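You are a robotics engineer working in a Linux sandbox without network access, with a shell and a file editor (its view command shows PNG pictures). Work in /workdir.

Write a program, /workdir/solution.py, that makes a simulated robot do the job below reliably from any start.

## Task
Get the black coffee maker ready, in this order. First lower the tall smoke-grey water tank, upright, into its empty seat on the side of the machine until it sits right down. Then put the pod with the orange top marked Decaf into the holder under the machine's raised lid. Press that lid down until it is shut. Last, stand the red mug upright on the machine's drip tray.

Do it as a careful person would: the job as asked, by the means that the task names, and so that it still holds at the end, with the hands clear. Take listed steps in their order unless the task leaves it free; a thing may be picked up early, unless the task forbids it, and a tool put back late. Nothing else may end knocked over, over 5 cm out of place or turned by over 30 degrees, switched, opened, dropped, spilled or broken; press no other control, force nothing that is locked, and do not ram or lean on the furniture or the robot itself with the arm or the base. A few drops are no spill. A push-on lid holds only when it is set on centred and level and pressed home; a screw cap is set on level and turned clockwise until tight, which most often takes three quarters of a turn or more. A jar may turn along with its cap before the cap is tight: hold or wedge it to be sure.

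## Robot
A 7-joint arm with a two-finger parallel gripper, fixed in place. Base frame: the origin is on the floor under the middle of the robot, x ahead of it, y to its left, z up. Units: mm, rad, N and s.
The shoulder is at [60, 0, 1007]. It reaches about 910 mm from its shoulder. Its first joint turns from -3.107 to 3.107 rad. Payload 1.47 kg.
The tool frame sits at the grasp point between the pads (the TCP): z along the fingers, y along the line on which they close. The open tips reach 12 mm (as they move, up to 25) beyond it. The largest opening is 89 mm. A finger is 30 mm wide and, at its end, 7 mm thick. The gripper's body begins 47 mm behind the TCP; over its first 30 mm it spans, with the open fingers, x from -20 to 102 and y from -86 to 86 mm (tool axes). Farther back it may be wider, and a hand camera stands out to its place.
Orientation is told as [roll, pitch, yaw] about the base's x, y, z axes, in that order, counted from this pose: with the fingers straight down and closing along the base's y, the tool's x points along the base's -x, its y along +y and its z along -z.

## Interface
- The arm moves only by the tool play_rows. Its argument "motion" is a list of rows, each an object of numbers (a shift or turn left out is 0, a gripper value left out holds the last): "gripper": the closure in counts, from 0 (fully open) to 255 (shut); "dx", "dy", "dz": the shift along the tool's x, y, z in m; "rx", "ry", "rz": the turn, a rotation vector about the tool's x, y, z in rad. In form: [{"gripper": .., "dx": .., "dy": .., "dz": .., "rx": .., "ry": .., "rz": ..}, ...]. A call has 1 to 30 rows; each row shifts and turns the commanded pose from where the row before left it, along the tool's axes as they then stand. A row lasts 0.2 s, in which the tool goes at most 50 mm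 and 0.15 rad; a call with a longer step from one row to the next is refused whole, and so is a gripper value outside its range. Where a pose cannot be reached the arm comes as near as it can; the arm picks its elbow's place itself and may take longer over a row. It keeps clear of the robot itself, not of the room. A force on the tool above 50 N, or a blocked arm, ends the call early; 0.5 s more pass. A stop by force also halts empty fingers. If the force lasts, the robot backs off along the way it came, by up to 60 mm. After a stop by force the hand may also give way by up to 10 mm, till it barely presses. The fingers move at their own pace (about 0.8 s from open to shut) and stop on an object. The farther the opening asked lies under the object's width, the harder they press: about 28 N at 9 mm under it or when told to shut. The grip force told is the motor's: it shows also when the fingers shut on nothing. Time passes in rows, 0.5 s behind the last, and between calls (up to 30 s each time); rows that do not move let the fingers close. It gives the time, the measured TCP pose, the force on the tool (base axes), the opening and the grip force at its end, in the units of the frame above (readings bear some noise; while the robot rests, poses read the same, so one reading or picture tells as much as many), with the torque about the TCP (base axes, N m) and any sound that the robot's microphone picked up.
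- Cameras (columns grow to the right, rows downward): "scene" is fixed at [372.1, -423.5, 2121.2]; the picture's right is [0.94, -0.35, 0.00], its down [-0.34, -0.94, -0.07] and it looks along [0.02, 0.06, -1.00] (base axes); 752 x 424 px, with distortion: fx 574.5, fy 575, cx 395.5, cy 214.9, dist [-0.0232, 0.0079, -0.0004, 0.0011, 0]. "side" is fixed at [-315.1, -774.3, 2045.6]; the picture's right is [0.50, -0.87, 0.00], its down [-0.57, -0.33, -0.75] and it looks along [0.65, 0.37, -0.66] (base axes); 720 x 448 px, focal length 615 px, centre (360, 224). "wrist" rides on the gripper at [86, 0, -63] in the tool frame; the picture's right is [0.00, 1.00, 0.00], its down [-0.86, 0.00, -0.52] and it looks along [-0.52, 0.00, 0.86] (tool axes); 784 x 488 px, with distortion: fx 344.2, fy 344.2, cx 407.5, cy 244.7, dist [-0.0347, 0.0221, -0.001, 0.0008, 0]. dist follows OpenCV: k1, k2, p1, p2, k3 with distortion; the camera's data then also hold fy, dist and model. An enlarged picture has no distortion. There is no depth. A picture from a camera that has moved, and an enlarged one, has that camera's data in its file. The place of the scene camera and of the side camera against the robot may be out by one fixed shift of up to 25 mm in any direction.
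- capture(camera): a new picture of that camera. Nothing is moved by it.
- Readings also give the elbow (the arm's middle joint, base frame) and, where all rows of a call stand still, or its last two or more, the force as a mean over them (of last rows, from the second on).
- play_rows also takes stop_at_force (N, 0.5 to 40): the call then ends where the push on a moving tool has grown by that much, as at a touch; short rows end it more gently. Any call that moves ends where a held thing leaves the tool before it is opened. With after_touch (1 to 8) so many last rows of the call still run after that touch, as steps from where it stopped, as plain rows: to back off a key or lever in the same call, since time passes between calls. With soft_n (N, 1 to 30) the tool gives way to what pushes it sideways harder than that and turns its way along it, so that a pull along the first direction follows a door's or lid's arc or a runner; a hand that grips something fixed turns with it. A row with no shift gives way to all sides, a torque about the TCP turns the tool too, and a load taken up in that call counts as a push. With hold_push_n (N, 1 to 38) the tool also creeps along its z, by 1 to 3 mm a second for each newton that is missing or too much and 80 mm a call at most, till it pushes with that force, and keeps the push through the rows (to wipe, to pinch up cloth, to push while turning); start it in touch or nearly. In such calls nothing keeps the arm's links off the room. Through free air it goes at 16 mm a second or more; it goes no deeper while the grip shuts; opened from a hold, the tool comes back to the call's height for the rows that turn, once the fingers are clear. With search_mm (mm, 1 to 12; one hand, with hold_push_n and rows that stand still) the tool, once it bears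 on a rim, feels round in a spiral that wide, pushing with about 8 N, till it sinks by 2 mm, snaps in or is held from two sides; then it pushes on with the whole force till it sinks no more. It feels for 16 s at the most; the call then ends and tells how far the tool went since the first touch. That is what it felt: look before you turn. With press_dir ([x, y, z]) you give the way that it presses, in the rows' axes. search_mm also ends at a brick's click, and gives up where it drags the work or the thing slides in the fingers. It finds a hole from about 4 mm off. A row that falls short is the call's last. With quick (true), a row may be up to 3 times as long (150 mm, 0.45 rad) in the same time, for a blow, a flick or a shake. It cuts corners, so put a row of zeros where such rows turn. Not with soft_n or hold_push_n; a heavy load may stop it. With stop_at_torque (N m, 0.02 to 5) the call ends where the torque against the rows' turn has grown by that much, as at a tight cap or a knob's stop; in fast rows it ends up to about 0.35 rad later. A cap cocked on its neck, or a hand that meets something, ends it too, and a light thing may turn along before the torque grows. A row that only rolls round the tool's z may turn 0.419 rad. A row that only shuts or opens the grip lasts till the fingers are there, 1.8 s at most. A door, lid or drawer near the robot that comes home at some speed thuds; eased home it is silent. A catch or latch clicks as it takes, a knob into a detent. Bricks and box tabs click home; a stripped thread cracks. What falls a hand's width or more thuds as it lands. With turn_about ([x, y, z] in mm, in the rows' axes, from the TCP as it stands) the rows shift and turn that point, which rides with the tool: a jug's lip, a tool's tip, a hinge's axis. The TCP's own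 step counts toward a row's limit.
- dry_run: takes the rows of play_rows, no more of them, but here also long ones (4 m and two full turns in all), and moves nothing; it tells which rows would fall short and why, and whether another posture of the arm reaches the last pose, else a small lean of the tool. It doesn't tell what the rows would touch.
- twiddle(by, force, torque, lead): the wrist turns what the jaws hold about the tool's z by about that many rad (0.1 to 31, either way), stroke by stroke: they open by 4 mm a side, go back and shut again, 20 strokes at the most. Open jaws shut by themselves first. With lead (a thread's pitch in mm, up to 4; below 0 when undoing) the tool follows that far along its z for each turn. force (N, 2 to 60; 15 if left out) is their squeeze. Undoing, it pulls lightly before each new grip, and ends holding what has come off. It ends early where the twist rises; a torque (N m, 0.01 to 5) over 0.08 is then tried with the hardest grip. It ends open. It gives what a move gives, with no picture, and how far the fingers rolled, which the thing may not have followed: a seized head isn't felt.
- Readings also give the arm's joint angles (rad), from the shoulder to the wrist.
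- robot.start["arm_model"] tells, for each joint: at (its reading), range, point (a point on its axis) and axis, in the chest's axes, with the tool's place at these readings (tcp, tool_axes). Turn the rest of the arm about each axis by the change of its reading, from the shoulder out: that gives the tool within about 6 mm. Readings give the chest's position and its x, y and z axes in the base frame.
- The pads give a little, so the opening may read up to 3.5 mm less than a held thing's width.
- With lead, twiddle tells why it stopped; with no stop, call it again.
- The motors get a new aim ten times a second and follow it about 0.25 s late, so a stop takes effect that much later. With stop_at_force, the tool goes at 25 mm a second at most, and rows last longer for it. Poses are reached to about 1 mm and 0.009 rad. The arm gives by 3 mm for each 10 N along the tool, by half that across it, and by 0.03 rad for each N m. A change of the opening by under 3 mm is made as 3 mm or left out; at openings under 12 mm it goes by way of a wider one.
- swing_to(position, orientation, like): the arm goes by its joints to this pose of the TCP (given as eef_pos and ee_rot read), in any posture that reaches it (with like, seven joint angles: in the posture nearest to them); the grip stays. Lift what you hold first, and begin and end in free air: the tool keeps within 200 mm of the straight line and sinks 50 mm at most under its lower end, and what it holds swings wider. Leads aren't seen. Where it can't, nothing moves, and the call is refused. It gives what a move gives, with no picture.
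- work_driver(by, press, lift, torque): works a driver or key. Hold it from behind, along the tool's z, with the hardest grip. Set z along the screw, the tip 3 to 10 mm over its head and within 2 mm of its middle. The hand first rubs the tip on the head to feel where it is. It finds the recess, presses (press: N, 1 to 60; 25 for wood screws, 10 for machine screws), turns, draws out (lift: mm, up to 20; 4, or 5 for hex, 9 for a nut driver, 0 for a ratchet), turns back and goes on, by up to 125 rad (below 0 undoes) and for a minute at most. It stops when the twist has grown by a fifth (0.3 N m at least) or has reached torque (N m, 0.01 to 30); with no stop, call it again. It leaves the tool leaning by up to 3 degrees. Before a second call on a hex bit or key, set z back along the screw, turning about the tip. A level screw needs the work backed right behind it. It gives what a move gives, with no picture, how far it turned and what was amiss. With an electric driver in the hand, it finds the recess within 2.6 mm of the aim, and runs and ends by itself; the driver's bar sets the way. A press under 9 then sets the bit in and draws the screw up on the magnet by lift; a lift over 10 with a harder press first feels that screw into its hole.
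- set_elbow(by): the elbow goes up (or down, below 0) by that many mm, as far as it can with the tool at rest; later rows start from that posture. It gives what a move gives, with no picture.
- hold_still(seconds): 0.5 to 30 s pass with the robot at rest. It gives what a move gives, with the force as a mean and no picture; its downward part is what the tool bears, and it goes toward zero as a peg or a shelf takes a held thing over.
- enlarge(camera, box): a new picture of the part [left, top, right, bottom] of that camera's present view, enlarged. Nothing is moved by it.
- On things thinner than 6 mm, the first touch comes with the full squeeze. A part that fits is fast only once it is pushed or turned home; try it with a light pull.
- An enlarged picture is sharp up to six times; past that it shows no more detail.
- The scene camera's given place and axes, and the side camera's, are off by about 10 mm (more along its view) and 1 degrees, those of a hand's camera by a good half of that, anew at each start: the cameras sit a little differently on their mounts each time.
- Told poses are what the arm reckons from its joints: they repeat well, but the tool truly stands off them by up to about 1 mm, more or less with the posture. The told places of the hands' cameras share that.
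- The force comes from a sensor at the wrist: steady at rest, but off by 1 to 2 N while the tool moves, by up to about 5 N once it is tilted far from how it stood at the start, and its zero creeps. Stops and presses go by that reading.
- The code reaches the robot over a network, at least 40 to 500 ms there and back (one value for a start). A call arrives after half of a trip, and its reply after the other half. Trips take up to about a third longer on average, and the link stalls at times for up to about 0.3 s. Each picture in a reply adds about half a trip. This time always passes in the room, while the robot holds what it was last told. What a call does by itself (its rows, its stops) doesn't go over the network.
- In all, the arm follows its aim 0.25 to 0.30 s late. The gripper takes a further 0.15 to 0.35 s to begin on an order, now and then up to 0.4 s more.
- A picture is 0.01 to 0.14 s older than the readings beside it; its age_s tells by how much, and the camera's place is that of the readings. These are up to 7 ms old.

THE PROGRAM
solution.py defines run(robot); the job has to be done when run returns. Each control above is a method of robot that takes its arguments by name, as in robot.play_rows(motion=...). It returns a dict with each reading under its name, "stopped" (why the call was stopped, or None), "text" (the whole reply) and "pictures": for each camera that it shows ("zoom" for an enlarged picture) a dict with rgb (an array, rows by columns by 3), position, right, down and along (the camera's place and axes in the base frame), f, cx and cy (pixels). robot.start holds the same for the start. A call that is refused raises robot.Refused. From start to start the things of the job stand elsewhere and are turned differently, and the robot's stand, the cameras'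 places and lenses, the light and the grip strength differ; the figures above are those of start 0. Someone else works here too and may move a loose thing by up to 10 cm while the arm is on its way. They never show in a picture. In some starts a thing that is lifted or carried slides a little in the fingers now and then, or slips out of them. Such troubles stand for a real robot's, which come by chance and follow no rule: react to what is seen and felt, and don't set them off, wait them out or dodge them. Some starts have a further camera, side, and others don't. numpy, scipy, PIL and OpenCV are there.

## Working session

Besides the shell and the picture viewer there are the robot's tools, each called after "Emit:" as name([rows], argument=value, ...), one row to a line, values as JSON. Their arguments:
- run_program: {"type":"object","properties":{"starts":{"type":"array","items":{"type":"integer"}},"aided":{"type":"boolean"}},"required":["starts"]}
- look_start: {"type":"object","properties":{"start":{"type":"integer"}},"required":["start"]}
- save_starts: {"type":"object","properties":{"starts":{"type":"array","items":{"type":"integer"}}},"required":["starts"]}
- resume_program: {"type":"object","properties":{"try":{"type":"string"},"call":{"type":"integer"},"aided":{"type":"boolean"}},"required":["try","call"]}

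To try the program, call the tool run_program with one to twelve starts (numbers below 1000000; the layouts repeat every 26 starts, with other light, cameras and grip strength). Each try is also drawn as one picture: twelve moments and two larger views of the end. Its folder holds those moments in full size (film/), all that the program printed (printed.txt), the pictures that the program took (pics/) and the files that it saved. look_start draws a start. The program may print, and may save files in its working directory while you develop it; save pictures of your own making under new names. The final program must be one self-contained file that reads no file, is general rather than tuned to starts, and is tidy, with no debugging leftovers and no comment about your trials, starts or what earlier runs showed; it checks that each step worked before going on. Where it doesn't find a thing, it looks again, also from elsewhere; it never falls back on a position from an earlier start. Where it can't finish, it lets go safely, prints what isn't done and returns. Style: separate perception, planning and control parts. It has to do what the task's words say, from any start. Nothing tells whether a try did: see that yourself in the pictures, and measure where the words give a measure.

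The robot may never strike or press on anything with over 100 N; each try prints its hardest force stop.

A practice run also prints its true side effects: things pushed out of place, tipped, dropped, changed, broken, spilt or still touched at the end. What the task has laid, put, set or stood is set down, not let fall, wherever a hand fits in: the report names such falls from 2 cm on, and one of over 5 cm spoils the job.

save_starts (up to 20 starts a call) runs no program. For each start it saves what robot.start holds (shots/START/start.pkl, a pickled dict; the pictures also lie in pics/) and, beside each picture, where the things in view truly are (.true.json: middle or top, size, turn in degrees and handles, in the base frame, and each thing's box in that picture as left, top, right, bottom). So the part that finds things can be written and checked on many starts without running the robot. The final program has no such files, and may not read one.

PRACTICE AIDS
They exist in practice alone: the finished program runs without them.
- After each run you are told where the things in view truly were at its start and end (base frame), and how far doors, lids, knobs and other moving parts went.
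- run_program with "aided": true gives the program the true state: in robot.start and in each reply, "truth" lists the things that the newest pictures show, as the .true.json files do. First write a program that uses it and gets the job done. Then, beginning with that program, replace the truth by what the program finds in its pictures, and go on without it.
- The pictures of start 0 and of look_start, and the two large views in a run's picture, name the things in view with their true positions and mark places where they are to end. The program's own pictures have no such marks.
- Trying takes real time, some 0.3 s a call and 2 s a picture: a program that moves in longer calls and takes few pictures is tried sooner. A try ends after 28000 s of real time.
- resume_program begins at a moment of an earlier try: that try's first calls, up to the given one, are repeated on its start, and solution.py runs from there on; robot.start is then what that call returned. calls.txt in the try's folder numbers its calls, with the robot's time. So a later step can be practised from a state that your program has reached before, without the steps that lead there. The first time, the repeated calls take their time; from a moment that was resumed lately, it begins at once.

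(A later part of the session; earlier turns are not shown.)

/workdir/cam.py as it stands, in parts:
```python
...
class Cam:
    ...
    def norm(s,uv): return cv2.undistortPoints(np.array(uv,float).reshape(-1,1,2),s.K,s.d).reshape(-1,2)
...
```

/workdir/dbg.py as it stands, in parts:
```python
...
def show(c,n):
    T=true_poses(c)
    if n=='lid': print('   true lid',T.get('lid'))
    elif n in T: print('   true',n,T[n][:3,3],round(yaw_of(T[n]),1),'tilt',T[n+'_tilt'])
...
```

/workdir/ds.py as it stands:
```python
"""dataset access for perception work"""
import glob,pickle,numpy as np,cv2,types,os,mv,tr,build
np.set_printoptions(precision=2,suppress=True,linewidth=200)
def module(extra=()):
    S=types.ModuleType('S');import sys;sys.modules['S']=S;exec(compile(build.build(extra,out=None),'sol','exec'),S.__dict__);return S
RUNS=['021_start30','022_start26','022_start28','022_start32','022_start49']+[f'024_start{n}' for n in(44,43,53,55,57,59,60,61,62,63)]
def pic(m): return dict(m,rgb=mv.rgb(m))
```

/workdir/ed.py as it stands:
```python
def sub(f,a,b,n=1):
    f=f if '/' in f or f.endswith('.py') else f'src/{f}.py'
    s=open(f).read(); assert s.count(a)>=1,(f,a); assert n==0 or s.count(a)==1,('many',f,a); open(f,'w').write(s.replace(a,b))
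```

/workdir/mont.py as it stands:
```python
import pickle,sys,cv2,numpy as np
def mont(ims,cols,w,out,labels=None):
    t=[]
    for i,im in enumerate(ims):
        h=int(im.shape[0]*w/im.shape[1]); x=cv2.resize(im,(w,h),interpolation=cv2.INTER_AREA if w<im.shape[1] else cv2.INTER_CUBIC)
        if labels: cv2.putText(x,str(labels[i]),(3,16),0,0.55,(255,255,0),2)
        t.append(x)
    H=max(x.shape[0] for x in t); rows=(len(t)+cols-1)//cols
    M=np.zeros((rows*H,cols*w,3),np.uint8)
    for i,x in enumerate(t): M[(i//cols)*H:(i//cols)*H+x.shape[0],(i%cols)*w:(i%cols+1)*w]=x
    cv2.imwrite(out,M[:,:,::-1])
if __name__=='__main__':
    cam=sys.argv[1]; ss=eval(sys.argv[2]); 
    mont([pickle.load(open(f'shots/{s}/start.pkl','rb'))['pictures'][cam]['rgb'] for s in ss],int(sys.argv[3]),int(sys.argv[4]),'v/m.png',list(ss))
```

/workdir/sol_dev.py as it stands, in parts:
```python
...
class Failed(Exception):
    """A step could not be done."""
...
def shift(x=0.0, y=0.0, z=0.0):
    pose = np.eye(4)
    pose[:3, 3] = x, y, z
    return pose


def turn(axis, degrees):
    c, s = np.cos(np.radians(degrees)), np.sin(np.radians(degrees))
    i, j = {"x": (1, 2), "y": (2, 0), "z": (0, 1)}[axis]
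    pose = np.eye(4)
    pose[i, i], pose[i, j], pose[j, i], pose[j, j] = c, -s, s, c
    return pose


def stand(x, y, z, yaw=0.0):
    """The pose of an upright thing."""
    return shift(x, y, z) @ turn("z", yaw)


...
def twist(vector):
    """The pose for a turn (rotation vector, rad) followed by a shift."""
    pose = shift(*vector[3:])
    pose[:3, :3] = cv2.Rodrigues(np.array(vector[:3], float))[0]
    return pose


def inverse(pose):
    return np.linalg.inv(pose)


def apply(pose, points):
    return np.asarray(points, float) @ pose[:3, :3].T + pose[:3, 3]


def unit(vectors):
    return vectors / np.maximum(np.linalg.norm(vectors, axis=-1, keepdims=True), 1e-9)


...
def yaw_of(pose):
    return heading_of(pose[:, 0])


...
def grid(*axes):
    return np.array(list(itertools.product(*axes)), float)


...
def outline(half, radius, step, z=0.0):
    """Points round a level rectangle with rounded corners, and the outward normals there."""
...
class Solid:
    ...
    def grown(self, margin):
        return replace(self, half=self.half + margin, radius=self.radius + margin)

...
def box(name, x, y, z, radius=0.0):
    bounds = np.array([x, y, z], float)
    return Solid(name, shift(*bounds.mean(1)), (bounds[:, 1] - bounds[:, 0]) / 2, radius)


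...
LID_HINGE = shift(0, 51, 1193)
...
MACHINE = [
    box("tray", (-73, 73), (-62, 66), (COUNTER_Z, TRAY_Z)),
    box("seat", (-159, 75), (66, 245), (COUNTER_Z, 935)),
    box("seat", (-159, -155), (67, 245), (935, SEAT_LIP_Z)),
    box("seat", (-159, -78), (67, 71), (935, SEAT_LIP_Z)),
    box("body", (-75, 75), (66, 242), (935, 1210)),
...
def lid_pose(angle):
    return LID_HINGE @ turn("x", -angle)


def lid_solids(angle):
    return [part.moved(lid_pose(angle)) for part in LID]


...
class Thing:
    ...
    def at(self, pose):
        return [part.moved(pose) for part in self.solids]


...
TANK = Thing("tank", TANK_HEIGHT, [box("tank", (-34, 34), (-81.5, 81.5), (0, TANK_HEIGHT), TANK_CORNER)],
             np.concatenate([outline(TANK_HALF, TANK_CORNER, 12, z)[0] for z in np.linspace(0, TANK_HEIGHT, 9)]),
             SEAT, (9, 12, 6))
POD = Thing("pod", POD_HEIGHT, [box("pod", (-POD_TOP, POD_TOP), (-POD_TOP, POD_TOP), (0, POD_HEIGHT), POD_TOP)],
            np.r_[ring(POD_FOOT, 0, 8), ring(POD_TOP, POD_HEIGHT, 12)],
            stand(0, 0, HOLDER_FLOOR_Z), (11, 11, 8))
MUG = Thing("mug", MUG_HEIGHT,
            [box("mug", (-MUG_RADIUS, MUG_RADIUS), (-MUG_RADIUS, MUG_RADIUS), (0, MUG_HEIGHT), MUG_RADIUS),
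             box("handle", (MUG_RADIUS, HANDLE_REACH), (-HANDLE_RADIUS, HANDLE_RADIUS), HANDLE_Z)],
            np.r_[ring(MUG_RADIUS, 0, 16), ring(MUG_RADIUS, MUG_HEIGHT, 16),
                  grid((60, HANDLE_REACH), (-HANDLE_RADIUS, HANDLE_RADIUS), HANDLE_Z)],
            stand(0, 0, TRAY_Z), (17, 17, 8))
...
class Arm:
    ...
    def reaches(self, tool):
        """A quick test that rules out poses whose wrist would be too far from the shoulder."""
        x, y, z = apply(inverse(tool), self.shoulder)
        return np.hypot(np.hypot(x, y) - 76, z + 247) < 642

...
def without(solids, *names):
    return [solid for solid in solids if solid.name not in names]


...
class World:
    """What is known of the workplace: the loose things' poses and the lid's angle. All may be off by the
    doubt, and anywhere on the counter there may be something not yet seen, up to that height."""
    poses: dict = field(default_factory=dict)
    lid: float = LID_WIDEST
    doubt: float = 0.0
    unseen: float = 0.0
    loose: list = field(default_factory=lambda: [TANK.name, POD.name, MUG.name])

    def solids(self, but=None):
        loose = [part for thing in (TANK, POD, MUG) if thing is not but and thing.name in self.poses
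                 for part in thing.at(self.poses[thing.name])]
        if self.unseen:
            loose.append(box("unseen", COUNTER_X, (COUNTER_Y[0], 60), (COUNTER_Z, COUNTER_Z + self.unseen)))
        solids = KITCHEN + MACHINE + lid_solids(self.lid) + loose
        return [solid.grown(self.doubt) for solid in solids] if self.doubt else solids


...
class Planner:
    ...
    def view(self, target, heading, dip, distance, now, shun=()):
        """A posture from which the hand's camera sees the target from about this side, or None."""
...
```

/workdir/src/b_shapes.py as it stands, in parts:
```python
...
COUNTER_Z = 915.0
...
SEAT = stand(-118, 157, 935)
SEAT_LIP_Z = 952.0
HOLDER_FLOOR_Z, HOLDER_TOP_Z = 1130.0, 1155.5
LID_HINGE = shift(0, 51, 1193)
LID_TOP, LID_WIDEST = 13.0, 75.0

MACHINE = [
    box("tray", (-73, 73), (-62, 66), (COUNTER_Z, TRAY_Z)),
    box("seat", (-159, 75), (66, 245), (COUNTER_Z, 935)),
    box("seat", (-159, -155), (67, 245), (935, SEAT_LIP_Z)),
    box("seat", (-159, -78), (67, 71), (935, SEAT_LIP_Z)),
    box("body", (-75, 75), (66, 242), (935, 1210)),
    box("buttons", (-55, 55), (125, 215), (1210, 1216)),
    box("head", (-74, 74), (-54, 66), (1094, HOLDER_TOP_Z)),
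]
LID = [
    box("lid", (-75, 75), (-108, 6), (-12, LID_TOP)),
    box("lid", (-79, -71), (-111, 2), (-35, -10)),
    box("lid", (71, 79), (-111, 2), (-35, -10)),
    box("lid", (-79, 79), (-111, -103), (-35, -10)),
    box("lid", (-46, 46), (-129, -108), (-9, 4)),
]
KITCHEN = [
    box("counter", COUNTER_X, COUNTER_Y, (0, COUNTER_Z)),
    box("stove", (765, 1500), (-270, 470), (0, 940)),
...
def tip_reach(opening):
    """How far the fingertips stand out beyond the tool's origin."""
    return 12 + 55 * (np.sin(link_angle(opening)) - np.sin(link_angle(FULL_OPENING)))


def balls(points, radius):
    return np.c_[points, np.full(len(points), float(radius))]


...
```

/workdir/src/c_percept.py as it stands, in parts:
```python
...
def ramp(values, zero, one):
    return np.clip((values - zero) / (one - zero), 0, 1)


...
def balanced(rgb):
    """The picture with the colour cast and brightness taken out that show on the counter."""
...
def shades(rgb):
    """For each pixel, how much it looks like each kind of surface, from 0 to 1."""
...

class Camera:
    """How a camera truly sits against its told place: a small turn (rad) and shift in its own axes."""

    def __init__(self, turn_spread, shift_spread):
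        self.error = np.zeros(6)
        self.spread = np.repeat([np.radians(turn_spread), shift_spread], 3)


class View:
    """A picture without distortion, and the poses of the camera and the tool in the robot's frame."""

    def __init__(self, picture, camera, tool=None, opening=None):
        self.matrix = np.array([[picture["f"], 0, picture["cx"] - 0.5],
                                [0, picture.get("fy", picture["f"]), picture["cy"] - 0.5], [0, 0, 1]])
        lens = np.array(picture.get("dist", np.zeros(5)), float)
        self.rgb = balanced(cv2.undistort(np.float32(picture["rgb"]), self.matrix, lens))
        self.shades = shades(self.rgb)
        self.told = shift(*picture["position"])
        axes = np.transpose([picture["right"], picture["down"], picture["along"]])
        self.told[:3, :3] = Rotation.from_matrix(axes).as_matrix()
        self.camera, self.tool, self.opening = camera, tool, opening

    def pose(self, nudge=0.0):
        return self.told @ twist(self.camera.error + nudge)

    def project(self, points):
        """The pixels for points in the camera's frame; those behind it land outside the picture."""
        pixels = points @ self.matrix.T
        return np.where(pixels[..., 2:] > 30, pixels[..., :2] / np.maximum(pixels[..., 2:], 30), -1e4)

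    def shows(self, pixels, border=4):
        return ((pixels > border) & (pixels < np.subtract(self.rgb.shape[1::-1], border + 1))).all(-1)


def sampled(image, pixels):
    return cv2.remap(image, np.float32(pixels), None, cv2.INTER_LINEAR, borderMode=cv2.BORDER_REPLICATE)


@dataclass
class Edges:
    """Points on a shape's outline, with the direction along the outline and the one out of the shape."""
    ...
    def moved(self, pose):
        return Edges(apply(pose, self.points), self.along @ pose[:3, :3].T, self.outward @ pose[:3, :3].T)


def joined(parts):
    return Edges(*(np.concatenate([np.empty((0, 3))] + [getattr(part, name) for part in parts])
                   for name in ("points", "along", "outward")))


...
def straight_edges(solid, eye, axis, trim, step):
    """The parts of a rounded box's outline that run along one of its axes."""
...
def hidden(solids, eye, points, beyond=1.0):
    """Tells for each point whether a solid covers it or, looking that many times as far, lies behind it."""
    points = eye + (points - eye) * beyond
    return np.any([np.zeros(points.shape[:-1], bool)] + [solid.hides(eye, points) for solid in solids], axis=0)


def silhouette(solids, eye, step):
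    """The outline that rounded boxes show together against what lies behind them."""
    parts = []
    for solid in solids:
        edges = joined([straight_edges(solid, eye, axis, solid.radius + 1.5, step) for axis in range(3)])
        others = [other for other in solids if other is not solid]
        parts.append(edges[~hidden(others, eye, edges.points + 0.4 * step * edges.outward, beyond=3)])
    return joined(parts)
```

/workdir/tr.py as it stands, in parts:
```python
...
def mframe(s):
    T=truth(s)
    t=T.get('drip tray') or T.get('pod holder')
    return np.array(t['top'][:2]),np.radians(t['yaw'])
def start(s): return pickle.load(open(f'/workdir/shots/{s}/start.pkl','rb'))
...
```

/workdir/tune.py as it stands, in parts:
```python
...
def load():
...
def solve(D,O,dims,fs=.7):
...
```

```bash
cd /workdir && cp -r src src_bak1 && python3 - <<'E'
import re
from ed import sub
s=open('src/b_shapes.py').read()
a=s.index('MACHINE = [');b=s.index('KITCHEN = [')
s=s[:a]+'''MACHINE = [
    box("tray", (-74, 74), (-64, 66), (COUNTER_Z, 935.5), 8.5),
    box("seat", (-159, 76), (66, 244.5), (COUNTER_Z, 935), 6),
    box("seat", (-158.5, -155), (66, 244.5), (930, SEAT_LIP_Z), 1.5),
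    box("seat", (-158.5, -78), (66, 70), (930, SEAT_LIP_Z), 1.5),
    box("body", (-80, 80), (64, 245), (935, 1210.5), 21),
    box("buttons", (-55, 55), (125, 215), (1210, 1216)),
    box("head", (-73.5, 73.5), (-54, 66), (1092, HOLDER_FLOOR_Z), 7),
    box("head", (-74.5, 74.5), (-55.5, 54), (HOLDER_FLOOR_Z, HOLDER_TOP_Z), 3),
]
LID = [
    box("lid", (-74, 74), (-106.5, 6), (-12, 11.5), 11),
    box("lid", (-75, -68), (-111, 4.5), (-35.5, -10), 2),
    box("lid", (68, 75), (-111, 4.5), (-35.5, -10), 2),
    box("lid", (-75, 75), (-111, -103), (-35.5, -10), 2),
    box("lid", (-48, 48), (-127.5, -104), (-9, 3), 5),
]
'''+s[b:]
s=s.replace('SEAT_LIP_Z = 952.0','SEAT_LIP_Z = 950.5').replace('LID_TOP, LID_WIDEST = 13.0, 75.0','LID_WIDEST = 75.0')
s=s.replace('''def balls(points, radius):''','''def finger_solids(opening):
    """Each finger's pad, its blade and the thicker part behind, in the tool's frame."""
    y, tip = opening / 2, tip_reach(opening)
    parts = [box("pad", (-15.6, 15.6), (y, y + 2), (tip - 38, tip), 1),
             box("blade", (-15.2, 15.2), (y + 1.5, y + 7.9), (tip - 40, tip - 0.6), 1),
             box("root", (-17, 17), (y + 2, y + 35), (tip - 70, tip - 14))]
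    return parts + [part.moved(turn("z", 180)) for part in parts]


def balls(points, radius):''')
open('src/b_shapes.py','w').write(s)
s=open('src/c_percept.py').read()
s=s[:s.index('class Camera:')]+'''class Camera:
    """What is known of a camera: the robot's base as it sees it, and how it sits against its told place
    (a small turn in rad and a shift, in its own axes), which may be off by about the spread."""

    def __init__(self, degrees, across, along):
        self.base = np.eye(4)
        self.error = np.zeros(6)
        self.spread = np.r_[np.radians([degrees] * 3), across, across, along]


class View:
    """A picture without distortion. For the hand's camera, the tool's pose in the robot's frame goes with it."""

    def __init__(self, picture, camera, tool=None, opening=None):
        self.matrix = np.array([[picture["f"], 0, picture["cx"] - 0.5],
                                [0, picture.get("fy", picture["f"]), picture["cy"] - 0.5], [0, 0, 1]])
        lens = np.array(picture.get("dist", np.zeros(5)), float)
        self.rgb = balanced(cv2.undistort(np.float32(picture["rgb"]), self.matrix, lens))
        self.shades = shades(self.rgb)
        self.told = shift(*picture["position"])
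        axes = np.transpose([picture["right"], picture["down"], picture["along"]])
        self.told[:3, :3] = Rotation.from_matrix(axes).as_matrix()
        self.camera, self.tool, self.opening = camera, tool, opening

    @property
    def pose(self):
        return self.camera.base @ self.told @ twist(self.camera.error)

    @property
    def eye(self):
        return self.pose[:3, 3]

    @property
    def fingers(self):
        if self.tool is None:
            return []
        return [part.grown(1).moved(self.camera.base @ self.tool) for part in finger_solids(self.opening)]

    def project(self, points):
        """The pixels for points in the camera's frame; those behind it land outside the picture."""
        pixels = points @ self.matrix.T
        return np.where(pixels[..., 2:] > 30, pixels[..., :2] / np.maximum(pixels[..., 2:], 30), -1e4)

    def shows(self, pixels, border=4):
        return ((pixels > border) & (pixels < np.subtract(self.rgb.shape[1::-1], border + 1))).all(-1)

    def evidence(self, shade, points):
        """From 1 where points of the machine's frame show this shade to -1 where they don't; 0 out of view."""
        pixels = self.project(apply(inverse(self.pose), points))
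        return (2 * sampled(self.shades[shade], pixels) - 1) * self.shows(pixels)


'''+s[s.index('def sampled('):s.index('def silhouette(')]+'''def silhouette(solids, others, eye, step):
    """The part of their outline that rounded boxes show against anything but each other and the others."""
    parts = []
    for solid in solids:
        edges = joined([straight_edges(solid, eye, axis, solid.radius + 1.5, step) for axis in range(3)])
        rest = [other for other in solids + others if other is not solid]
        parts.append(edges[~hidden(rest, eye, edges.points + 0.4 * step * edges.outward, beyond=3)])
    return joined(parts)


@dataclass
class Outline:
    """Edges that a view should show, with this shade on their inner side. For any values of the unknowns,
    frame gives the pose of the edges' frame in the camera's."""
    view: View
    edges: Edges
    shade: str
    frame: callable

    def pixels(self, values, aside=0.0):
        return self.view.project(apply(self.frame(values), self.edges.points + aside))

    def probe(self, values, spread, offsets):
        """For each point in the picture: the strength of an edge at each offset (pixels) across the outline,
        and how far the point goes that way for each unknown's spread."""
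        pixels = self.pixels(values)
        along = unit(self.pixels(values, self.edges.along) - pixels)
        across = along[:, ::-1] * (1, -1)
        across *= np.sign(((self.pixels(values, self.edges.outward) - pixels) * across).sum(1, keepdims=True))
        slopes = np.transpose([((self.pixels(values + 0.01 * step) - pixels) * across).sum(1) / 0.01
                               for step in np.diag(spread)])
        seen = self.view.shows(pixels)
        if not seen.any():
            return np.empty((0, len(offsets))), slopes[seen]
        spots = (pixels[:, None] + offsets[:, None] * across[:, None])[seen]

        def strip(image, out):
            return np.mean([sampled(image, spots + (out * across + side * along)[seen, None]) for side in (-1, 1)], 0)

        step = np.linalg.norm(strip(self.view.rgb, 1) - strip(self.view.rgb, -1), axis=2)
        peak = (step >= np.roll(step, 1, 1)) & (step > np.roll(step, -1, 1)) & self.view.shows(spots)
        shade = self.view.shades[self.shade]
        return peak * ramp(step, 8, 40) * strip(shade, -2) * (1 - strip(shade, 2.5)), slopes[seen]


def fit(outlines, values, likely, spread, reaches):
    """The unknowns for which the outlines lie on edges in the pictures, the share of the points that then do,
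    and their number. outlines(values) gives the outlines; the unknowns are about the spread off the likely ones.
    In each round, edges are sought within that round's reach (pixels)."""
    values, found = np.array(values, float), np.zeros(1)
    for reach in reaches:
        offsets = np.arange(-reach, reach + 0.1, 0.5)
        probes = [part.probe(values, spread, offsets) for part in outlines(values) if len(part.edges.points)]
        if not sum(len(slopes) for _, slopes in probes):
            return values, 0.0, 0
        strengths, slopes = map(np.concatenate, zip(*probes))
        move, drift = np.zeros(len(values)), (values - likely) / spread
        for blur in np.geomspace(reach / 2, max(reach / 6, 0.8), 10):
            pulls = strengths * np.exp(-0.5 * ((offsets - (slopes @ move)[:, None]) / blur) ** 2)
            found = pulls.sum(1)
            weights = found / (found + 0.2) / (1 + blur) ** 2
            targets = pulls @ offsets / np.maximum(found, 1e-9)
            move = np.linalg.solve(slopes.T * weights @ slopes + np.eye(len(move)), slopes.T * weights @ targets - drift)
        values = values + move * spread
    return values, float(np.mean(found > 0.15)), len(found)


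def scan(evidence, probes, xs, ys, yaws):
    """The upright pose on a grid at which the probes agree best with the pictures, and how well (at most 1).
    A probe is (shade, weight, points on one level); evidence(shade, points) tells what the pictures show."""
    step = xs[1] - xs[0]
    pad = int(max(np.hypot(*points[:, :2].T).max() for _, _, points in probes) / step) + 2
    x, y = np.meshgrid(*(axis[0] + step * np.arange(-pad, len(axis) + pad) for axis in (xs, ys)), indexing="ij")
    scores = np.zeros((len(yaws), len(xs), len(ys)), np.float32)
    for shade, weight, points in probes:
        layer = np.float32(evidence(shade, np.dstack([x, y, np.full(x.shape, points[0, 2])])) * weight / len(points))
        for score, yaw in zip(scores, yaws):
            for i, j in np.round(apply(turn("z", yaw), points)[:, :2] / step).astype(int) + pad:
                score += layer[i:i + len(xs), j:j + len(ys)]
    k, i, j = np.unravel_index(scores.argmax(), scores.shape)
    return stand(xs[i], ys[j], 0, yaws[k]), scores.max() / sum(abs(weight) for _, weight, _ in probes)


def span(low, high, step):
    return np.arange(low, high + step / 2, step, dtype=float)


MACHINE_PROBES = [
    ("black", 1.0, grid(span(-66, 66, 33), span(-56, 56, 28), (925,))),
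    ("black", 0.5, grid(span(-150, 60, 42), span(75, 235, 40), (925,))),
    ("black", 1.0, grid(span(-66, 66, 33), span(-48, 48, 32), (1145,))),
    ("black", 1.0, grid(span(-66, 66, 33), span(80, 230, 30), (1195,))),
    ("beige", 1.0, np.r_[grid((90, 115), span(-100, 50, 25), (COUNTER_Z,)),
                         grid(span(-60, 60, 20), (-80, -105), (COUNTER_Z,))]),
    ("beige", 1.0, grid(span(-50, 450, 50), (-180, -140), (COUNTER_Z,))),
    ("beige", -1.0, np.r_[grid(span(-150, 450, 50), (-225,), (COUNTER_Z,)),
                          grid((-180,), span(-180, 180, 40), (COUNTER_Z,))]),
]
'''
open('src/c_percept.py','w').write(s)
E
grep -n LID_TOP src/*.py; cat > p1.py <<'E'
import ds,tr,numpy as np,time,sys
S=ds.module()
for s in range(40):
    st=tr.start(s);o,a=tr.mframe(s);true=S.stand(*o,0,np.degrees(a));out=[]
    for cam in('scene','side'):
        t=time.time();v=S.View(st['pictures'][cam],S.Camera(1,15,25))
        P,sc=S.scan(v.evidence,S.MACHINE_PROBES,S.span(-900,900,10),S.span(-900,900,10),S.span(0,355,5))
        D=S.inverse(true)@P;out.append(f'{cam} {sc:.2f} {D[:2,3].round()} {S.yaw_of(D):.0f}')
    print(s,' | '.join(out),round(time.time()-t,1))
E
OMP_NUM_THREADS=1 python3 p1.py
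```

```text
0 scene 0.86 [-10.  -5.] -0 | side 0.95 [ 0. 25.] -0 0.2
1 scene 0.82 [10. 15.] 0 | side 0.88 [-10.  15.] 0 0.2
2 scene 0.91 [ 7. 17.] -0 | side 0.91 [7. 3.] -0 0.2
3 scene 0.80 [ 0. 38.] -0 | side 0.92 [ 7. 17.] -0 0.2
4 scene 0.61 [ 10. -15.] 0 | side 0.90 [20. 35.] 0 0.2
5 scene 0.85 [ 0. 45.] 0 | side 0.93 [0. 5.] 0 0.2
6 scene 0.70 [-7.  1.] -0 | side 0.86 [-21.  16.] -0 0.2
7 scene 0.81 [-10. -15.] 0 | side 0.82 [-20.  25.] -5 0.2
8 scene 0.78 [-20. -25.] -0 | side 0.86 [-40.  -5.] 5 0.2
9 scene 0.76 [10. -5.] 0 | side 0.79 [-30.   5.] 0 0.2
10 scene 0.75 [-20.  25.] 0 | side 0.85 [-30.  -5.] -5 0.2
11 scene 0.82 [20.  5.] 0 | side 0.93 [ 0. 15.] -5 0.2
12 scene 0.78 [ 35. -12.] -0 | side 0.93 [  6. -12.] -0 0.2
13 scene 0.82 [10. 15.] 0 | side 0.91 [-20. -15.] 0 0.2
14 scene 0.82 [20. -5.] 0 | side 0.76 [0. 5.] 0 0.2
15 scene 0.81 [-10. -25.] 0 | side 0.94 [-20.  15.] 0 0.2
16 scene 0.88 [-10.   5.] 0 | side 0.89 [ 0. 15.] 0 0.2
17 scene 0.78 [-6. 17.] -0 | side 0.77 [-20.  17.] -0 0.2
18 scene 0.89 [30. 15.] 0 | side 0.88 [10.  5.] 0 0.2
19 scene 0.79 [-10.   5.] 0 | side 0.84 [-10.  35.] -5 0.2
20 scene 0.80 [ 0. 15.] -0 | side 0.91 [-10.  -5.] -5 0.2
21 scene 0.90 [10.  5.] 0 | side 0.82 [0. 5.] 0 0.2
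22 scene 0.81 [ 1. -5.] -0 | side 0.90 [ 1. 23.] -0 0.2
23 scene 0.80 [ -7. -11.] -0 | side 0.93 [-7. 17.] -0 0.2
24 scene 0.79 [10.  5.] -0 | side 0.90 [ 0. -5.] -0 0.2
25 scene 0.73 [-10.  -5.] -0 | side 0.79 [20. -5.] 30 0.2
26 scene 0.73 [ 0. -5.] -0 | side 0.91 [-10.  -5.] -5 0.2
27 scene 0.88 [0. 5.] 0 | side 0.84 [0. 5.] 0 0.2
28 scene 0.90 [7. 3.] -0 | side 0.91 [14. 10.] -0 0.2
29 scene 0.77 [-7.  3.] -0 | side 0.90 [14. 38.] -0 0.2
30 scene 0.72 [30. -5.] 0 | side 0.61 [ 10. -15.] 0 0.2
31 scene 0.77 [-10.  -5.] 0 | side 0.81 [-10. -25.] 0 0.2
32 scene 0.76 [35. 16.] -0 | side 0.83 [-14.  -6.] -0 0.2
33 scene 0.70 [-20. -25.] 5 | side 0.88 [ 0. 15.] 0 0.2
34 scene 0.80 [0. 5.] -5 | side 0.92 [10. -5.] -0 0.2
35 scene 0.80 [10.  5.] 0 | side 0.80 [-10.  25.] 0 0.2
36 scene 0.81 [-40.   5.] 0 | side 0.82 [-20.   5.] 0 0.2
37 scene 0.86 [30. -5.] 0 | side 0.91 [-10.  -5.] 0 0.2
38 scene 0.81 [-1. 23.] -0 | side 0.89 [-22.   2.] -0 0.2
39 scene 0.91 [10. 25.] 0 | side 0.63 [150.  -5.] 0 0.2
```

```bash
cd /workdir && cat >> src/c_percept.py <<'E'


def machine_outlines(view, others, lid, values):
    """The outline of the machine and its lid. The unknowns: the camera's error, then the lid's angle, then
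    a shift and turn of the robot's base."""
    def camera(values):
        return stand(values[7], values[8], 0, values[9]) @ view.camera.base @ view.told @ twist(values[:6])

    eye, parts = camera(values)[:3, 3], lid_solids(values[6])
    step = np.linalg.norm(eye - LID_HINGE[:3, 3]) / 80
    body, cover = (edges[~hidden(others + view.fingers, eye, edges.points)]
                   for edges in (silhouette(MACHINE, parts, eye, step), silhouette(parts, MACHINE, eye, step)))
    outlines = [Outline(view, body, "black", lambda values: inverse(camera(values))),
                Outline(view, cover.moved(inverse(lid_pose(values[6]))), "black",
                        lambda values: inverse(camera(values)) @ lid_pose(values[6]))]
    return outlines if lid else outlines[:1]


def finger_outlines(view, values):
    """The outline of the fingertips. The first six unknowns are the camera's error."""
    def frame(values):
        return inverse(view.told @ twist(values[:6])) @ view.tool

    parts = finger_solids(view.opening)
    edges = silhouette(without(parts, "root"), [], inverse(frame(values))[:3, 3], 1.0)
    x, _, z = edges.points.T
    return [Outline(view, edges[z > np.where(x > 0, -3, -20)], "black", frame)]


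class Sight:
    """Takes the pictures, and keeps what they show of the machine and the things in the world."""

    def __init__(self, robot, hand, world):
        self.robot, self.hand, self.world = robot, hand, world
        self.cameras = {"wrist": Camera(0.4, 3, 8), "scene": Camera(1, 15, 25), "side": Camera(1, 15, 25)}
        self.surveyed, self.brightest = [], 0

    def picture(self, camera):
        return self.robot.capture(camera=camera)["pictures"][camera]

    def wrist(self):
        self.newest = self.picture("wrist")
        return self.hand_view(self.newest)

    def hand_view(self, picture):
        return View(picture, self.cameras["wrist"], inverse(self.hand.base) @ self.hand.tool, self.hand.width)

    # The machine

    def machine_roughly(self):
        """The robot's base in the machine's frame, as a fixed camera sees it."""
        for name in ("scene", "side", "scene"):
            if name not in self.robot.start["pictures"]:
                continue
            view = View(self.picture(name), self.cameras[name])
            pose, score = scan(view.evidence, MACHINE_PROBES, span(-900, 900, 10), span(-900, 900, 10), span(0, 355, 5))
            if score > 0.5:
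                view.camera.base = self.cameras["wrist"].base = inverse(pose)
                self.register([view], (10, 5, 3))
                return view.camera.base
        raise Failed("the coffee maker is nowhere to be seen")

    def machine_closely(self, view):
        """The robot's base as all of the hand's pictures so far show it, or None. The fingers, which stay dark in
        all of these, tell how the camera sits."""
        camera = view.camera
        self.surveyed.append(view)
        self.brightest = np.maximum(self.brightest, self.newest["rgb"])
        fingers = self.hand_view(dict(self.newest, rgb=self.brightest))
        camera.error = fit(lambda values: finger_outlines(fingers, values), np.zeros(6), 0, camera.spread,
                           (36, 20, 10, 5))[0]
        before = camera.base
        pose, score = scan(lambda *probe: np.mean([view.evidence(*probe) for view in self.surveyed], axis=0),
                           MACHINE_PROBES[:5], span(-80, 80, 4), span(-80, 80, 4), span(-10, 10, 2))
        camera.base = inverse(pose) @ camera.base
        share = self.register(self.surveyed, (12, 6, 3), fingers)
        self.dbg = score, share
        if score > 0.5 and share > 0.4:
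            return camera.base
        camera.base = before
        return None

    def register(self, views, reaches, fingers=None):
        """Fits the place of the views' camera to the machine's outline. Gives the share of it that is seen."""
        camera = views[0].camera

        def outlines(values, lid=True):
            parts = [part for view in views for part in machine_outlines(view, [], lid, values)]
            return parts + (finger_outlines(fingers, values) if fingers else [])

        spread = np.r_[camera.spread, 3, 30, 30, 3]
        values = np.r_[camera.error, self.world.lid, 0, 0, 0]
        values = fit(lambda values: outlines(values, False), values, 0, spread, reaches[:2])[0]
        values[6] = max(span(0, LID_WIDEST, 3), key=lambda angle: sum(
            support(machine_outlines(view, [], True, np.r_[values[:6], angle, values[7:]])[1], np.r_[values[:6], angle, values[7:]]) for view in views))
        values, share, _ = fit(outlines, values, np.r_[np.zeros(6), values[6], 0, 0, 0], spread, reaches[1:])
        camera.error, self.world.lid = values[:6], values[6]
        camera.base = stand(values[7], values[8], 0, values[9]) @ camera.base
        return share


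def support(outline, values, reach=3):
    """How many of an outline's points have an edge nearby, less a part for each that should be seen."""
    if not len(outline.edges.points):
        return 0.0
    strengths = outline.probe(values, np.ones(1), span(-reach, reach, 0.5))[0]
    return float((strengths.max(1) - 0.3).sum())
E
cat > replay.py <<'E'
import ds,mv,numpy as np,types
class Hand:
    base=np.eye(4)
    @property
    def tool(s): return s.base@s.m['tool']
    @property
    def width(s): return s.m['w']
class Rob:
    def __init__(s,hand): s.hand=hand;s.start=dict(pictures=dict(scene=0))
    def capture(s,camera): assert s.hand.m['cam']==camera;return dict(pictures={camera:ds.pic(s.hand.m)})
def setup(S,run):
    M=mv.load(run);h=Hand();h.m=M[0];w=S.World();return M,h,w,S.Sight(Rob(h),h,w)
E
cat > p2.py <<'E'
import ds,replay,numpy as np,time,sys,pickle
S=ds.module();HE=pickle.load(open('tune.pkl','rb'))[1]
for run in ds.RUNS:
    M,h,w,si=replay.setup(S,run);t=time.time();true=M[0]['true'];err=lambda b:f'{(b@S.inverse(true))[:2,3].round(1)} {S.yaw_of(b@S.inverse(true)):.2f}'
    b=si.machine_roughly();print(run,'rough',err(b),f'lid {w.lid:.0f}',end=' | ')
    for m in M[1:]:
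        if m['tag']!='look_at': break
        h.m=m;b=si.machine_closely(si.wrist());print(None if b is None else err(b),np.round(si.dbg,2),end=' | ')
    e=si.cameras['wrist'].error-HE.get(run,0);print(f'lid {w.lid:.1f}',np.degrees(e[:3]),e[3:].round(1),round(time.time()-t))
E
OMP_NUM_THREADS=1 python3 p2.py
```

```text
021_start30 rough [-18.1  -0.2] -0.21 lid 63 | [ 0.8 -0.9] 0.06 [0.88 0.77] | [-0.  -1.5] 0.03 [0.91 0.75] | [ 1.5 -0.8] 0.13 [0.84 0.67] | [ 0.8 -0.4] -0.03 [0.87 0.67] | lid 60.8 [-0.04 -0.19 -0.11] [ 0.7 -0.5  0.6] 4
022_start26 rough [-0.1  1. ] -0.82 lid 62 | [ 1.6 -2.3] -0.23 [0.92 0.76] | [ 0.7 -0.3] -0.10 [0.93 0.67] | [-0.8 -0.5] -0.10 [0.85 0.63] | [-0.4 -0.3] 0.07 [0.89 0.62] | lid 61.2 [ 0.05 -0.11 -0.  ] [ 1.   0.4 -0.2] 4
022_start28 rough [ -6.  -10.9] 1.04 lid 2 | [-0.  -2.3] -0.11 [0.89 0.75] | [-0.3 -0. ] -0.63 [0.95 0.71] | [ 1.5 -1.6] 0.30 [0.86 0.67] | [ 0.2 -0.2] 0.20 [0.9  0.66] | lid 60.5 [0.06 0.01 0.07] [-0.2  0.4  0.4] 4
022_start32 rough [-35.3 -14.5] 0.22 lid 59 | [ 0.9 37.3] -0.13 [0.8  0.49] | [ 0.8 -0.1] -0.01 [0.86 0.71] | [ 1.2 -0.2] 0.17 [0.76 0.61] | [0.5 0.5] 0.18 [0.77 0.59] | lid 61.4 [ 0.04 -0.09  0.06] [0.3 0.5 0.5] 4
022_start49 rough [ 11.7 -12.5] -1.22 lid 62 | [ 0.2 -0.7] -0.18 [0.91 0.72] | [ 0.1 -0. ] -0.18 [0.95 0.7 ] | [-0.5 -0.8] 0.14 [0.87 0.67] | [-0.9  0.1] 0.12 [0.9  0.65] | lid 61.4 [0.01 0.08 0.08] [ 0.3  0.  -0.1] 4
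024_start44 rough [ -4.5 -14.5] 0.50 lid 61 | [ 0.5 52.6] 0.26 [0.78 0.49] | [ 0.7 -1.9] -1.39 [0.82 0.62] | [ 2.  -0.7] -0.02 [0.73 0.62] | [ 0.7 -0.5] -0.12 [0.76 0.6 ] | lid 60.2 [-0.04 -0.13 -0.04] [ 0.1 -0.   0.5] 4
024_start43 rough [-6.3 -3.8] -2.27 lid 61 | [ 5.3 48. ] 0.44 [0.57 0.47] | [ -0.3 -26.5] 0.45 [0.59 0.47] | [ 0.5 -1. ] -0.00 [0.63 0.65] | [ 0.3 -0.6] 0.22 [0.57 0.57] | lid 61.5 [ 0.09 -0.06 -0.1 ] [0.2 0.4 0.5] 4
024_start53 rough [6.  9.4] 1.16 lid 2 | [ 6.8 45.4] -6.64 [0.86 0.45] | [ 0.9 -9.9] -6.50 [0.87 0.49] | [-0.  -2.1] -0.35 [0.79 0.63] | [-0.4 -1.1] -0.52 [0.83 0.63] | lid 61.4 [ 0.05  0.07 -0.13] [-0.5 -0.2 -0.2] 4
024_start55 rough [-14.7  -1.2] -0.96 lid 59 | [ 0.  -0.6] -0.04 [0.91 0.72] | [0.3 0. ] -0.45 [0.95 0.73] | [ 0.8 -0.9] -0.06 [0.87 0.66] | [0.5 0.1] -0.19 [0.9  0.69] | lid 60.9 [-0.01 -0.07 -0.12] [-0.1  0.4  0.3] 4
024_start57 rough [ 9.1 26.1] -0.07 lid 68 | [ 0.2 -0.9] -0.28 [0.9  0.74] | [ 0.8 -1. ] -0.20 [0.94 0.72] | [-1.7 -0.1] 0.12 [0.85 0.64] | [-1.1 -0.4] 0.27 [0.88 0.65] | lid 60.4 [0.06 0.17 0.09] [-0.2 -0.2 -0.3] 4
024_start59 rough [ -8.5 -13.2] -0.83 lid 63 | [-1.4  8.9] -0.09 [0.94 0.46] | None [0.93 0.35] | [ 0.9 -0. ] -0.60 [0.89 0.44] | [-0.1  0.2] 0.15 [0.92 0.57] | lid 61.1 [ 0.09 -0.01  0.05] [-0.   0.9  0.3] 4
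024_start60 rough [-6.4  6.5] 0.62 lid -1 | [-0.1 -0.9] -0.18 [0.89 0.76] | [ 1.1 -8.8] -6.76 [0.91 0.49] | [ 1.7 -1.1] -0.11 [0.84 0.59] | [ 0.8 -0.4] -0.22 [0.87 0.6 ] | lid 61.6 [ 0.16 -0.1  -0.04] [-0.3  0.4 -0.6] 4
024_start61 rough [-23.5  -8.6] -0.43 lid 65 | [ 0.2 -0.9] -0.18 [0.89 0.77] | [-0.1 -8.6] -6.92 [0.9 0.5] | [-0.2  0.7] 0.15 [0.89 0.63] | [-0.1  0.6] 0.06 [0.9  0.63] | lid 61.1 [ 0.01  0.01 -0.06] [-0.   0.5  0.5] 4
024_start62 rough [ 9.4 41.4] 0.85 lid 25 | None [0.88 0.39] | [  0.7 -11.1] -6.80 [0.9  0.47] | [-2.  -2.2] -0.06 [0.83 0.58] | [-2.  -1.8] -0.07 [0.85 0.57] | lid 60.5 [0.11 0.32 0.07] [-0.4 -0.1  0.3] 4
024_start63 rough [13.6 -5.3] 0.97 lid -1 | [ 0.4 -2. ] -0.04 [0.94 0.73] | [ 0.8 -9.6] -6.47 [0.93 0.5 ] | [-0.4 -0. ] 0.03 [0.85 0.63] | [-0.3  0. ] 0.11 [0.88 0.61] | lid 61.5 [-0.    0.03  0.06] [ 0.1 -0.2 -0.1] 5
```

```bash
cd /workdir && python3 - <<'E'
s=open('src/c_percept.py').read()
a=s.index('def fit(outlines');b=s.index('def scan(')
s=s[:a]+'''def probed(outlines, values, spread, reach):
    """Offsets up to the reach (pixels), and what Outline.probe gives for all the outlines together."""
    offsets = span(-reach, reach, 0.5)
    probes = [part.probe(values, spread, offsets) for part in outlines(values) if len(part.edges.points)]
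    return offsets, *map(np.concatenate, zip((np.empty((0, len(offsets))), np.empty((0, len(values)))), *probes))


def seek(outlines, values, spread, reach):
    """Tries many values of the unknowns, scattered by about the spread, for those at which the most of the
    outlines lies on edges. outlines(values) gives the outlines."""
    offsets, strengths, slopes = probed(outlines, values, spread, reach)
    if not len(slopes):
        return values
    rng, moves = np.random.default_rng(0), np.zeros((1, len(values)))
    for scale in (1, 0.3, 0.1):
        blur = max(scale * reach / 14, 0.8)
        table = np.minimum(strengths @ np.exp(-0.5 * ((offsets - offsets[:, None]) / blur) ** 2), 1)
        table[:, [0, -1]] = 0
        moves = np.r_[moves, moves[rng.integers(len(moves), size=2500)] + rng.normal(0, scale, (2500, len(values)))]
        columns = np.clip(2 * (moves @ slopes.T + reach) + 0.5, 0, len(offsets) - 1).astype(int)
        scores = table[np.arange(len(table)), columns].mean(1) - 0.004 * (moves ** 2).sum(1)
        moves = moves[np.argsort(-scores)[:12]]
    return values + moves[0] * spread


def fit(outlines, values, likely, spread, reaches):
    """The nearby values of the unknowns at which the outlines lie best on edges, the share of their points that
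    then do, and the number of these. The unknowns are off the likely values by about the spread. Edges are
    sought in rounds, each with its reach (pixels)."""
    for reach in reaches:
        offsets, strengths, slopes = probed(outlines, values, spread, reach)
        move, drift = np.zeros(len(values)), (values - likely) / spread.clip(1e-6)
        for blur in np.geomspace(reach / 2, 0.8, 10):
            pulls = strengths * np.exp(-0.5 * ((offsets - (slopes @ move)[:, None]) / blur) ** 2)
            found = pulls.sum(1)
            weights = found / (found + 0.2) / (1 + blur) ** 2
            targets = pulls @ offsets / np.maximum(found, 1e-9)
            move = np.linalg.solve(slopes.T * weights @ slopes + np.eye(len(move)), slopes.T * weights @ targets - drift)
        values = values + move * spread
    count = int((found > 0.15).sum())
    return values, count / max(len(found), 1), count


'''+s[b:]
a=s.index('def machine_outlines(')
s=s[:a]+'''def machine_outlines(view, others, values):
    """The outlines of the machine and of its lid. The unknowns are the camera's error, a shift and turn of
    the robot's base, and the lid's angle."""
    def frame(values):
        return inverse(stand(values[6], values[7], 0, values[8]) @ view.camera.base @ view.told @ twist(values[:6]))

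    eye, lid = inverse(frame(values))[:3, 3], lid_solids(values[9])
    step = np.linalg.norm(eye - LID_HINGE[:3, 3]) / 80
    body, cover = (edges[~hidden(others + view.fingers, eye, edges.points)]
                   for edges in (silhouette(MACHINE, lid, eye, step), silhouette(lid, MACHINE, eye, step)))
    return [Outline(view, body, "black", frame),
            Outline(view, cover.moved(inverse(lid_pose(values[9]))), "black",
                    lambda values: frame(values) @ lid_pose(values[9]))]


'''+s[s.index('def finger_outlines('):s.index('    def machine_roughly(')]+'''    def machine_roughly(self):
        """The robot's base in the machine's frame, as a fixed camera sees it."""
        for name in ("scene", "side", "scene"):
            if name not in self.robot.start["pictures"]:
                continue
            view = View(self.picture(name), self.cameras[name])
            pose, score = scan(view.evidence, MACHINE_PROBES, span(-900, 900, 10), span(-900, 900, 10), span(0, 355, 5))
            if score > 0.5:
                view.camera.base = inverse(pose)
                self.register([view], (12, 12, 3, 0), 20)
                self.cameras["wrist"].base = view.camera.base
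                return view.camera.base
        raise Failed("the coffee maker is nowhere to be seen")

    def machine_closely(self, view):
        """The robot's base as all of the hand's pictures so far show it, or None. The fingers, which stay dark in
        all of these, tell how the camera sits."""
        camera = view.camera
        self.surveyed.append(view)
        self.brightest = np.maximum(self.brightest, self.newest["rgb"])
        fingers = self.hand_view(dict(self.newest, rgb=self.brightest))
        camera.error = np.zeros(6)
        for spread, reach in [(camera.spread * (0, 0, 0, 1.3, 1.3, 1.3), 45), (camera.spread / 3, 12)]:
            camera.error = seek(lambda values: finger_outlines(fingers, values), camera.error, spread, reach)
        share = self.register(self.surveyed, (25, 25, 2.5, 5), 60, fingers)
        self.dbg = share
        return camera.base if share > 0.5 else None

    def register(self, views, doubt, reach, fingers=None):
        """Fits a camera's place and the lid's angle to the machine's outline, and gives the share of it that is seen.
        The doubt is that of the base's shift and turn and of the lid."""
        camera, things = views[0].camera, self.world.things()

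        def outlines(values):
            return [part for view in views for part in machine_outlines(view, things, values)]

        values = likely = np.r_[camera.error, 0, 0, 0, self.world.lid]
        values = seek(outlines, values, np.r_[np.zeros(6), doubt], reach)
        values = seek(outlines, values, np.r_[np.zeros(6), doubt] / 4, reach / 4)
        values, share, _ = fit(lambda values: outlines(values) + (finger_outlines(fingers, values) if fingers else []),
                               values, np.r_[np.zeros(9), likely[9]], np.r_[camera.spread, 30, 30, 3, doubt[3]], (6, 3))
        camera.error, self.world.lid = values[:6], values[9]
        camera.base = stand(values[6], values[7], 0, values[8]) @ camera.base
        return share
'''
open('src/c_percept.py','w').write(s)
from ed import sub
sub('d_plan','lid: float = LID_WIDEST','lid: float = LID_RAISED')
sub('b_shapes','LID_WIDEST = 75.0','LID_RAISED, LID_WIDEST = 60.0, 75.0')
sub('d_plan','''    def solids(self, but=None):
        loose = [part for thing in (TANK, POD, MUG) if thing is not but and thing.name in self.poses
                 for part in thing.at(self.poses[thing.name])]
''','''    def things(self, but=None):
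        return [part for thing in (TANK, POD, MUG) if thing is not but and thing.name in self.poses
                for part in thing.at(self.poses[thing.name])]

    def solids(self, but=None):
        loose = self.things(but)
''')
E
OMP_NUM_THREADS=1 python3 p2.py
```

```text
021_start30 rough [-20.3  -5.9] -0.23 lid 60 | [ 0.7 -1. ] -0.12 0.78 | [ 0.1 -1.2] 0.04 0.73 | [ 1.5 -0.3] 0.15 0.67 | [ 0.8 -0.4] -0.03 0.67 | lid 60.7 [-0.04 -0.18 -0.11] [ 0.6 -0.5  0.6] 2
022_start26 rough [-0.9 -2.6] -0.87 lid 60 | [ 1.5 -2.3] -0.32 0.77 | [ 0.6 -0.2] -0.08 0.67 | [-0.8 -0.5] -0.05 0.64 | [-0.4 -0.2] 0.08 0.62 | lid 61.2 [ 0.05 -0.11 -0.01] [ 1.   0.4 -0.2] 2
022_start28 rough [-13.2  -2.9] 0.29 lid 60 | [-0.2 -1.1] -0.11 0.75 | [-0.3 -0.1] -0.66 0.71 | [1.  0.3] 0.06 0.67 | [0.2 0.5] 0.20 0.67 | lid 61.3 [-0.01  0.02  0.07] [-0.2  0.2  0.5] 1
022_start32 rough [-34.2 -13.1] 0.20 lid 60 | [ 0.1 -1.5] 0.01 0.78 | [ 0.9 -0.1] 0.02 0.71 | [1.3 0.3] 0.26 0.62 | [0.5 0.4] 0.16 0.6 | lid 61.6 [ 0.04 -0.11  0.07] [0.3 0.4 0.4] 2
022_start49 rough [  9.7 -19.8] -1.16 lid 60 | [ 0.2 -1. ] -0.24 0.7 | [-0.2  0.3] -0.56 0.69 | [-0.9 -0. ] 0.18 0.66 | [-1.   0.1] 0.16 0.65 | lid 61.6 [0.01 0.1  0.09] [ 0.3  0.  -0.1] 1
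024_start44 rough [ -5.1 -17.9] 0.56 lid 60 | [ 1.2 -0.3] -0.25 0.77 | [ 1.1 -0.2] -0.10 0.7 | [ 1.7 -0.7] 0.07 0.63 | [ 0.8 -0.3] -0.15 0.6 | lid 60.3 [-0.06 -0.13 -0.04] [ 0.1 -0.1  0.5] 2
024_start43 rough [-7.4 -7.9] -2.26 lid 60 | [ 1.  -2.5] -0.34 0.73 | [ 0.4 -0. ] -0.07 0.64 | [ 0.5 -0.9] -0.01 0.64 | [ 0.4 -0.7] 0.16 0.58 | lid 61.5 [ 0.1  -0.05 -0.13] [0.1 0.4 0.5] 2
024_start53 rough [-2.8  3.4] 0.29 lid 60 | [-0.3 -1.3] 0.02 0.74 | [ 0.6 -0.6] 0.39 0.63 | [-0.1 -2. ] -0.32 0.63 | [-0.4 -1.2] -0.50 0.62 | lid 61.3 [ 0.06  0.08 -0.12] [-0.5 -0.2 -0.2] 2
024_start55 rough [-13.8   1.4] -0.80 lid 60 | [-0.2 -0.5] -0.10 0.72 | [ 0.4 -0.1] -0.46 0.73 | [ 0.9 -1. ] -0.04 0.66 | [ 0.6 -0.7] -0.21 0.67 | lid 59.3 [ 0.07 -0.1  -0.13] [-0.   0.6  0.2] 2
024_start57 rough [11.  -6.3] -0.10 lid 60 | [ 0.3 -0.9] -0.25 0.74 | [ 0.8 -0.8] -0.16 0.71 | [-1.8 -0.2] 0.15 0.64 | [-1.3 -0.3] 0.29 0.65 | lid 60.8 [0.06 0.19 0.12] [-0.2 -0.2 -0.3] 2
024_start59 rough [ -7.1 -19.7] -0.90 lid 60 | None 0.46 | [-0.1  1.8] 0.24 0.52 | None 0.5 | [-0.3  0.3] 0.20 0.56 | lid 61.1 [0.1  0.02 0.09] [-0.   1.1  0. ] 2
024_start60 rough [-15.1   0. ] -0.01 lid 60 | [-0.1 -1.1] -0.29 0.76 | [ 1.7 -0.1] 0.19 0.65 | [ 1.7 -1.1] -0.12 0.59 | [ 0.8 -0.4] -0.18 0.59 | lid 61.7 [ 0.16 -0.1  -0.04] [-0.3  0.4 -0.6] 2
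024_start61 rough [ -2.8 -23.9] -0.74 lid 60 | [ 0.3 -1. ] -0.22 0.77 | [1.  1.3] -0.01 0.67 | [-0.3  0.8] 0.12 0.63 | [-0.2  0.6] 0.05 0.63 | lid 61.1 [ 0.01  0.02 -0.04] [-0.   0.5  0.5] 2
024_start62 rough [11.4  2.9] 0.04 lid 60 | [ 0.7 -0.5] -0.25 0.69 | [-0.4 -1.8] 0.21 0.62 | [-2.  -2.1] -0.09 0.57 | [-2.1 -1.3] -0.12 0.58 | lid 61.9 [0.07 0.33 0.09] [-0.4 -0.2  0.4] 2
024_start63 rough [ 5.1 -6.8] 0.25 lid 60 | [ 0.5 -1.4] -0.12 0.72 | [0.6 0. ] -0.14 0.64 | [-0.3  0.1] 0.08 0.62 | [-0.2  0.1] 0.10 0.62 | lid 61.5 [-0.01  0.02  0.06] [ 0.1 -0.2 -0.1] 2
```

```bash
cd /workdir && cat > sv.py <<'E'
import ds,mv,numpy as np,sys
from mont import mont
S=ds.module();ims=[]
for run,i in eval(sys.argv[1]):
    m=mv.load(run)[i];v=S.View(ds.pic(m),None);s=v.shades
    c=dict(black=(0,0,120),beige=(110,110,60),grey=(0,200,200),orange=(255,160,0),red=(255,0,60))
    ims+=[v.rgb.clip(0,255).astype(np.uint8),sum(s[k][...,None]*np.array(x) for k,x in c.items()).clip(0,255).astype(np.uint8)]
mont(ims,4,490,'v/m.png')
E
OMP_NUM_THREADS=1 python3 sv.py "[('024_start55',0),('024_start55',3),('024_start55',6),('024_start55',17),('024_start55',21),('024_start55',23),('024_start55',24),('024_start55',34),('024_start55',46),('024_start62',0),('024_start62',3),('024_start59',1)]"
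```

```text
(no output)
```

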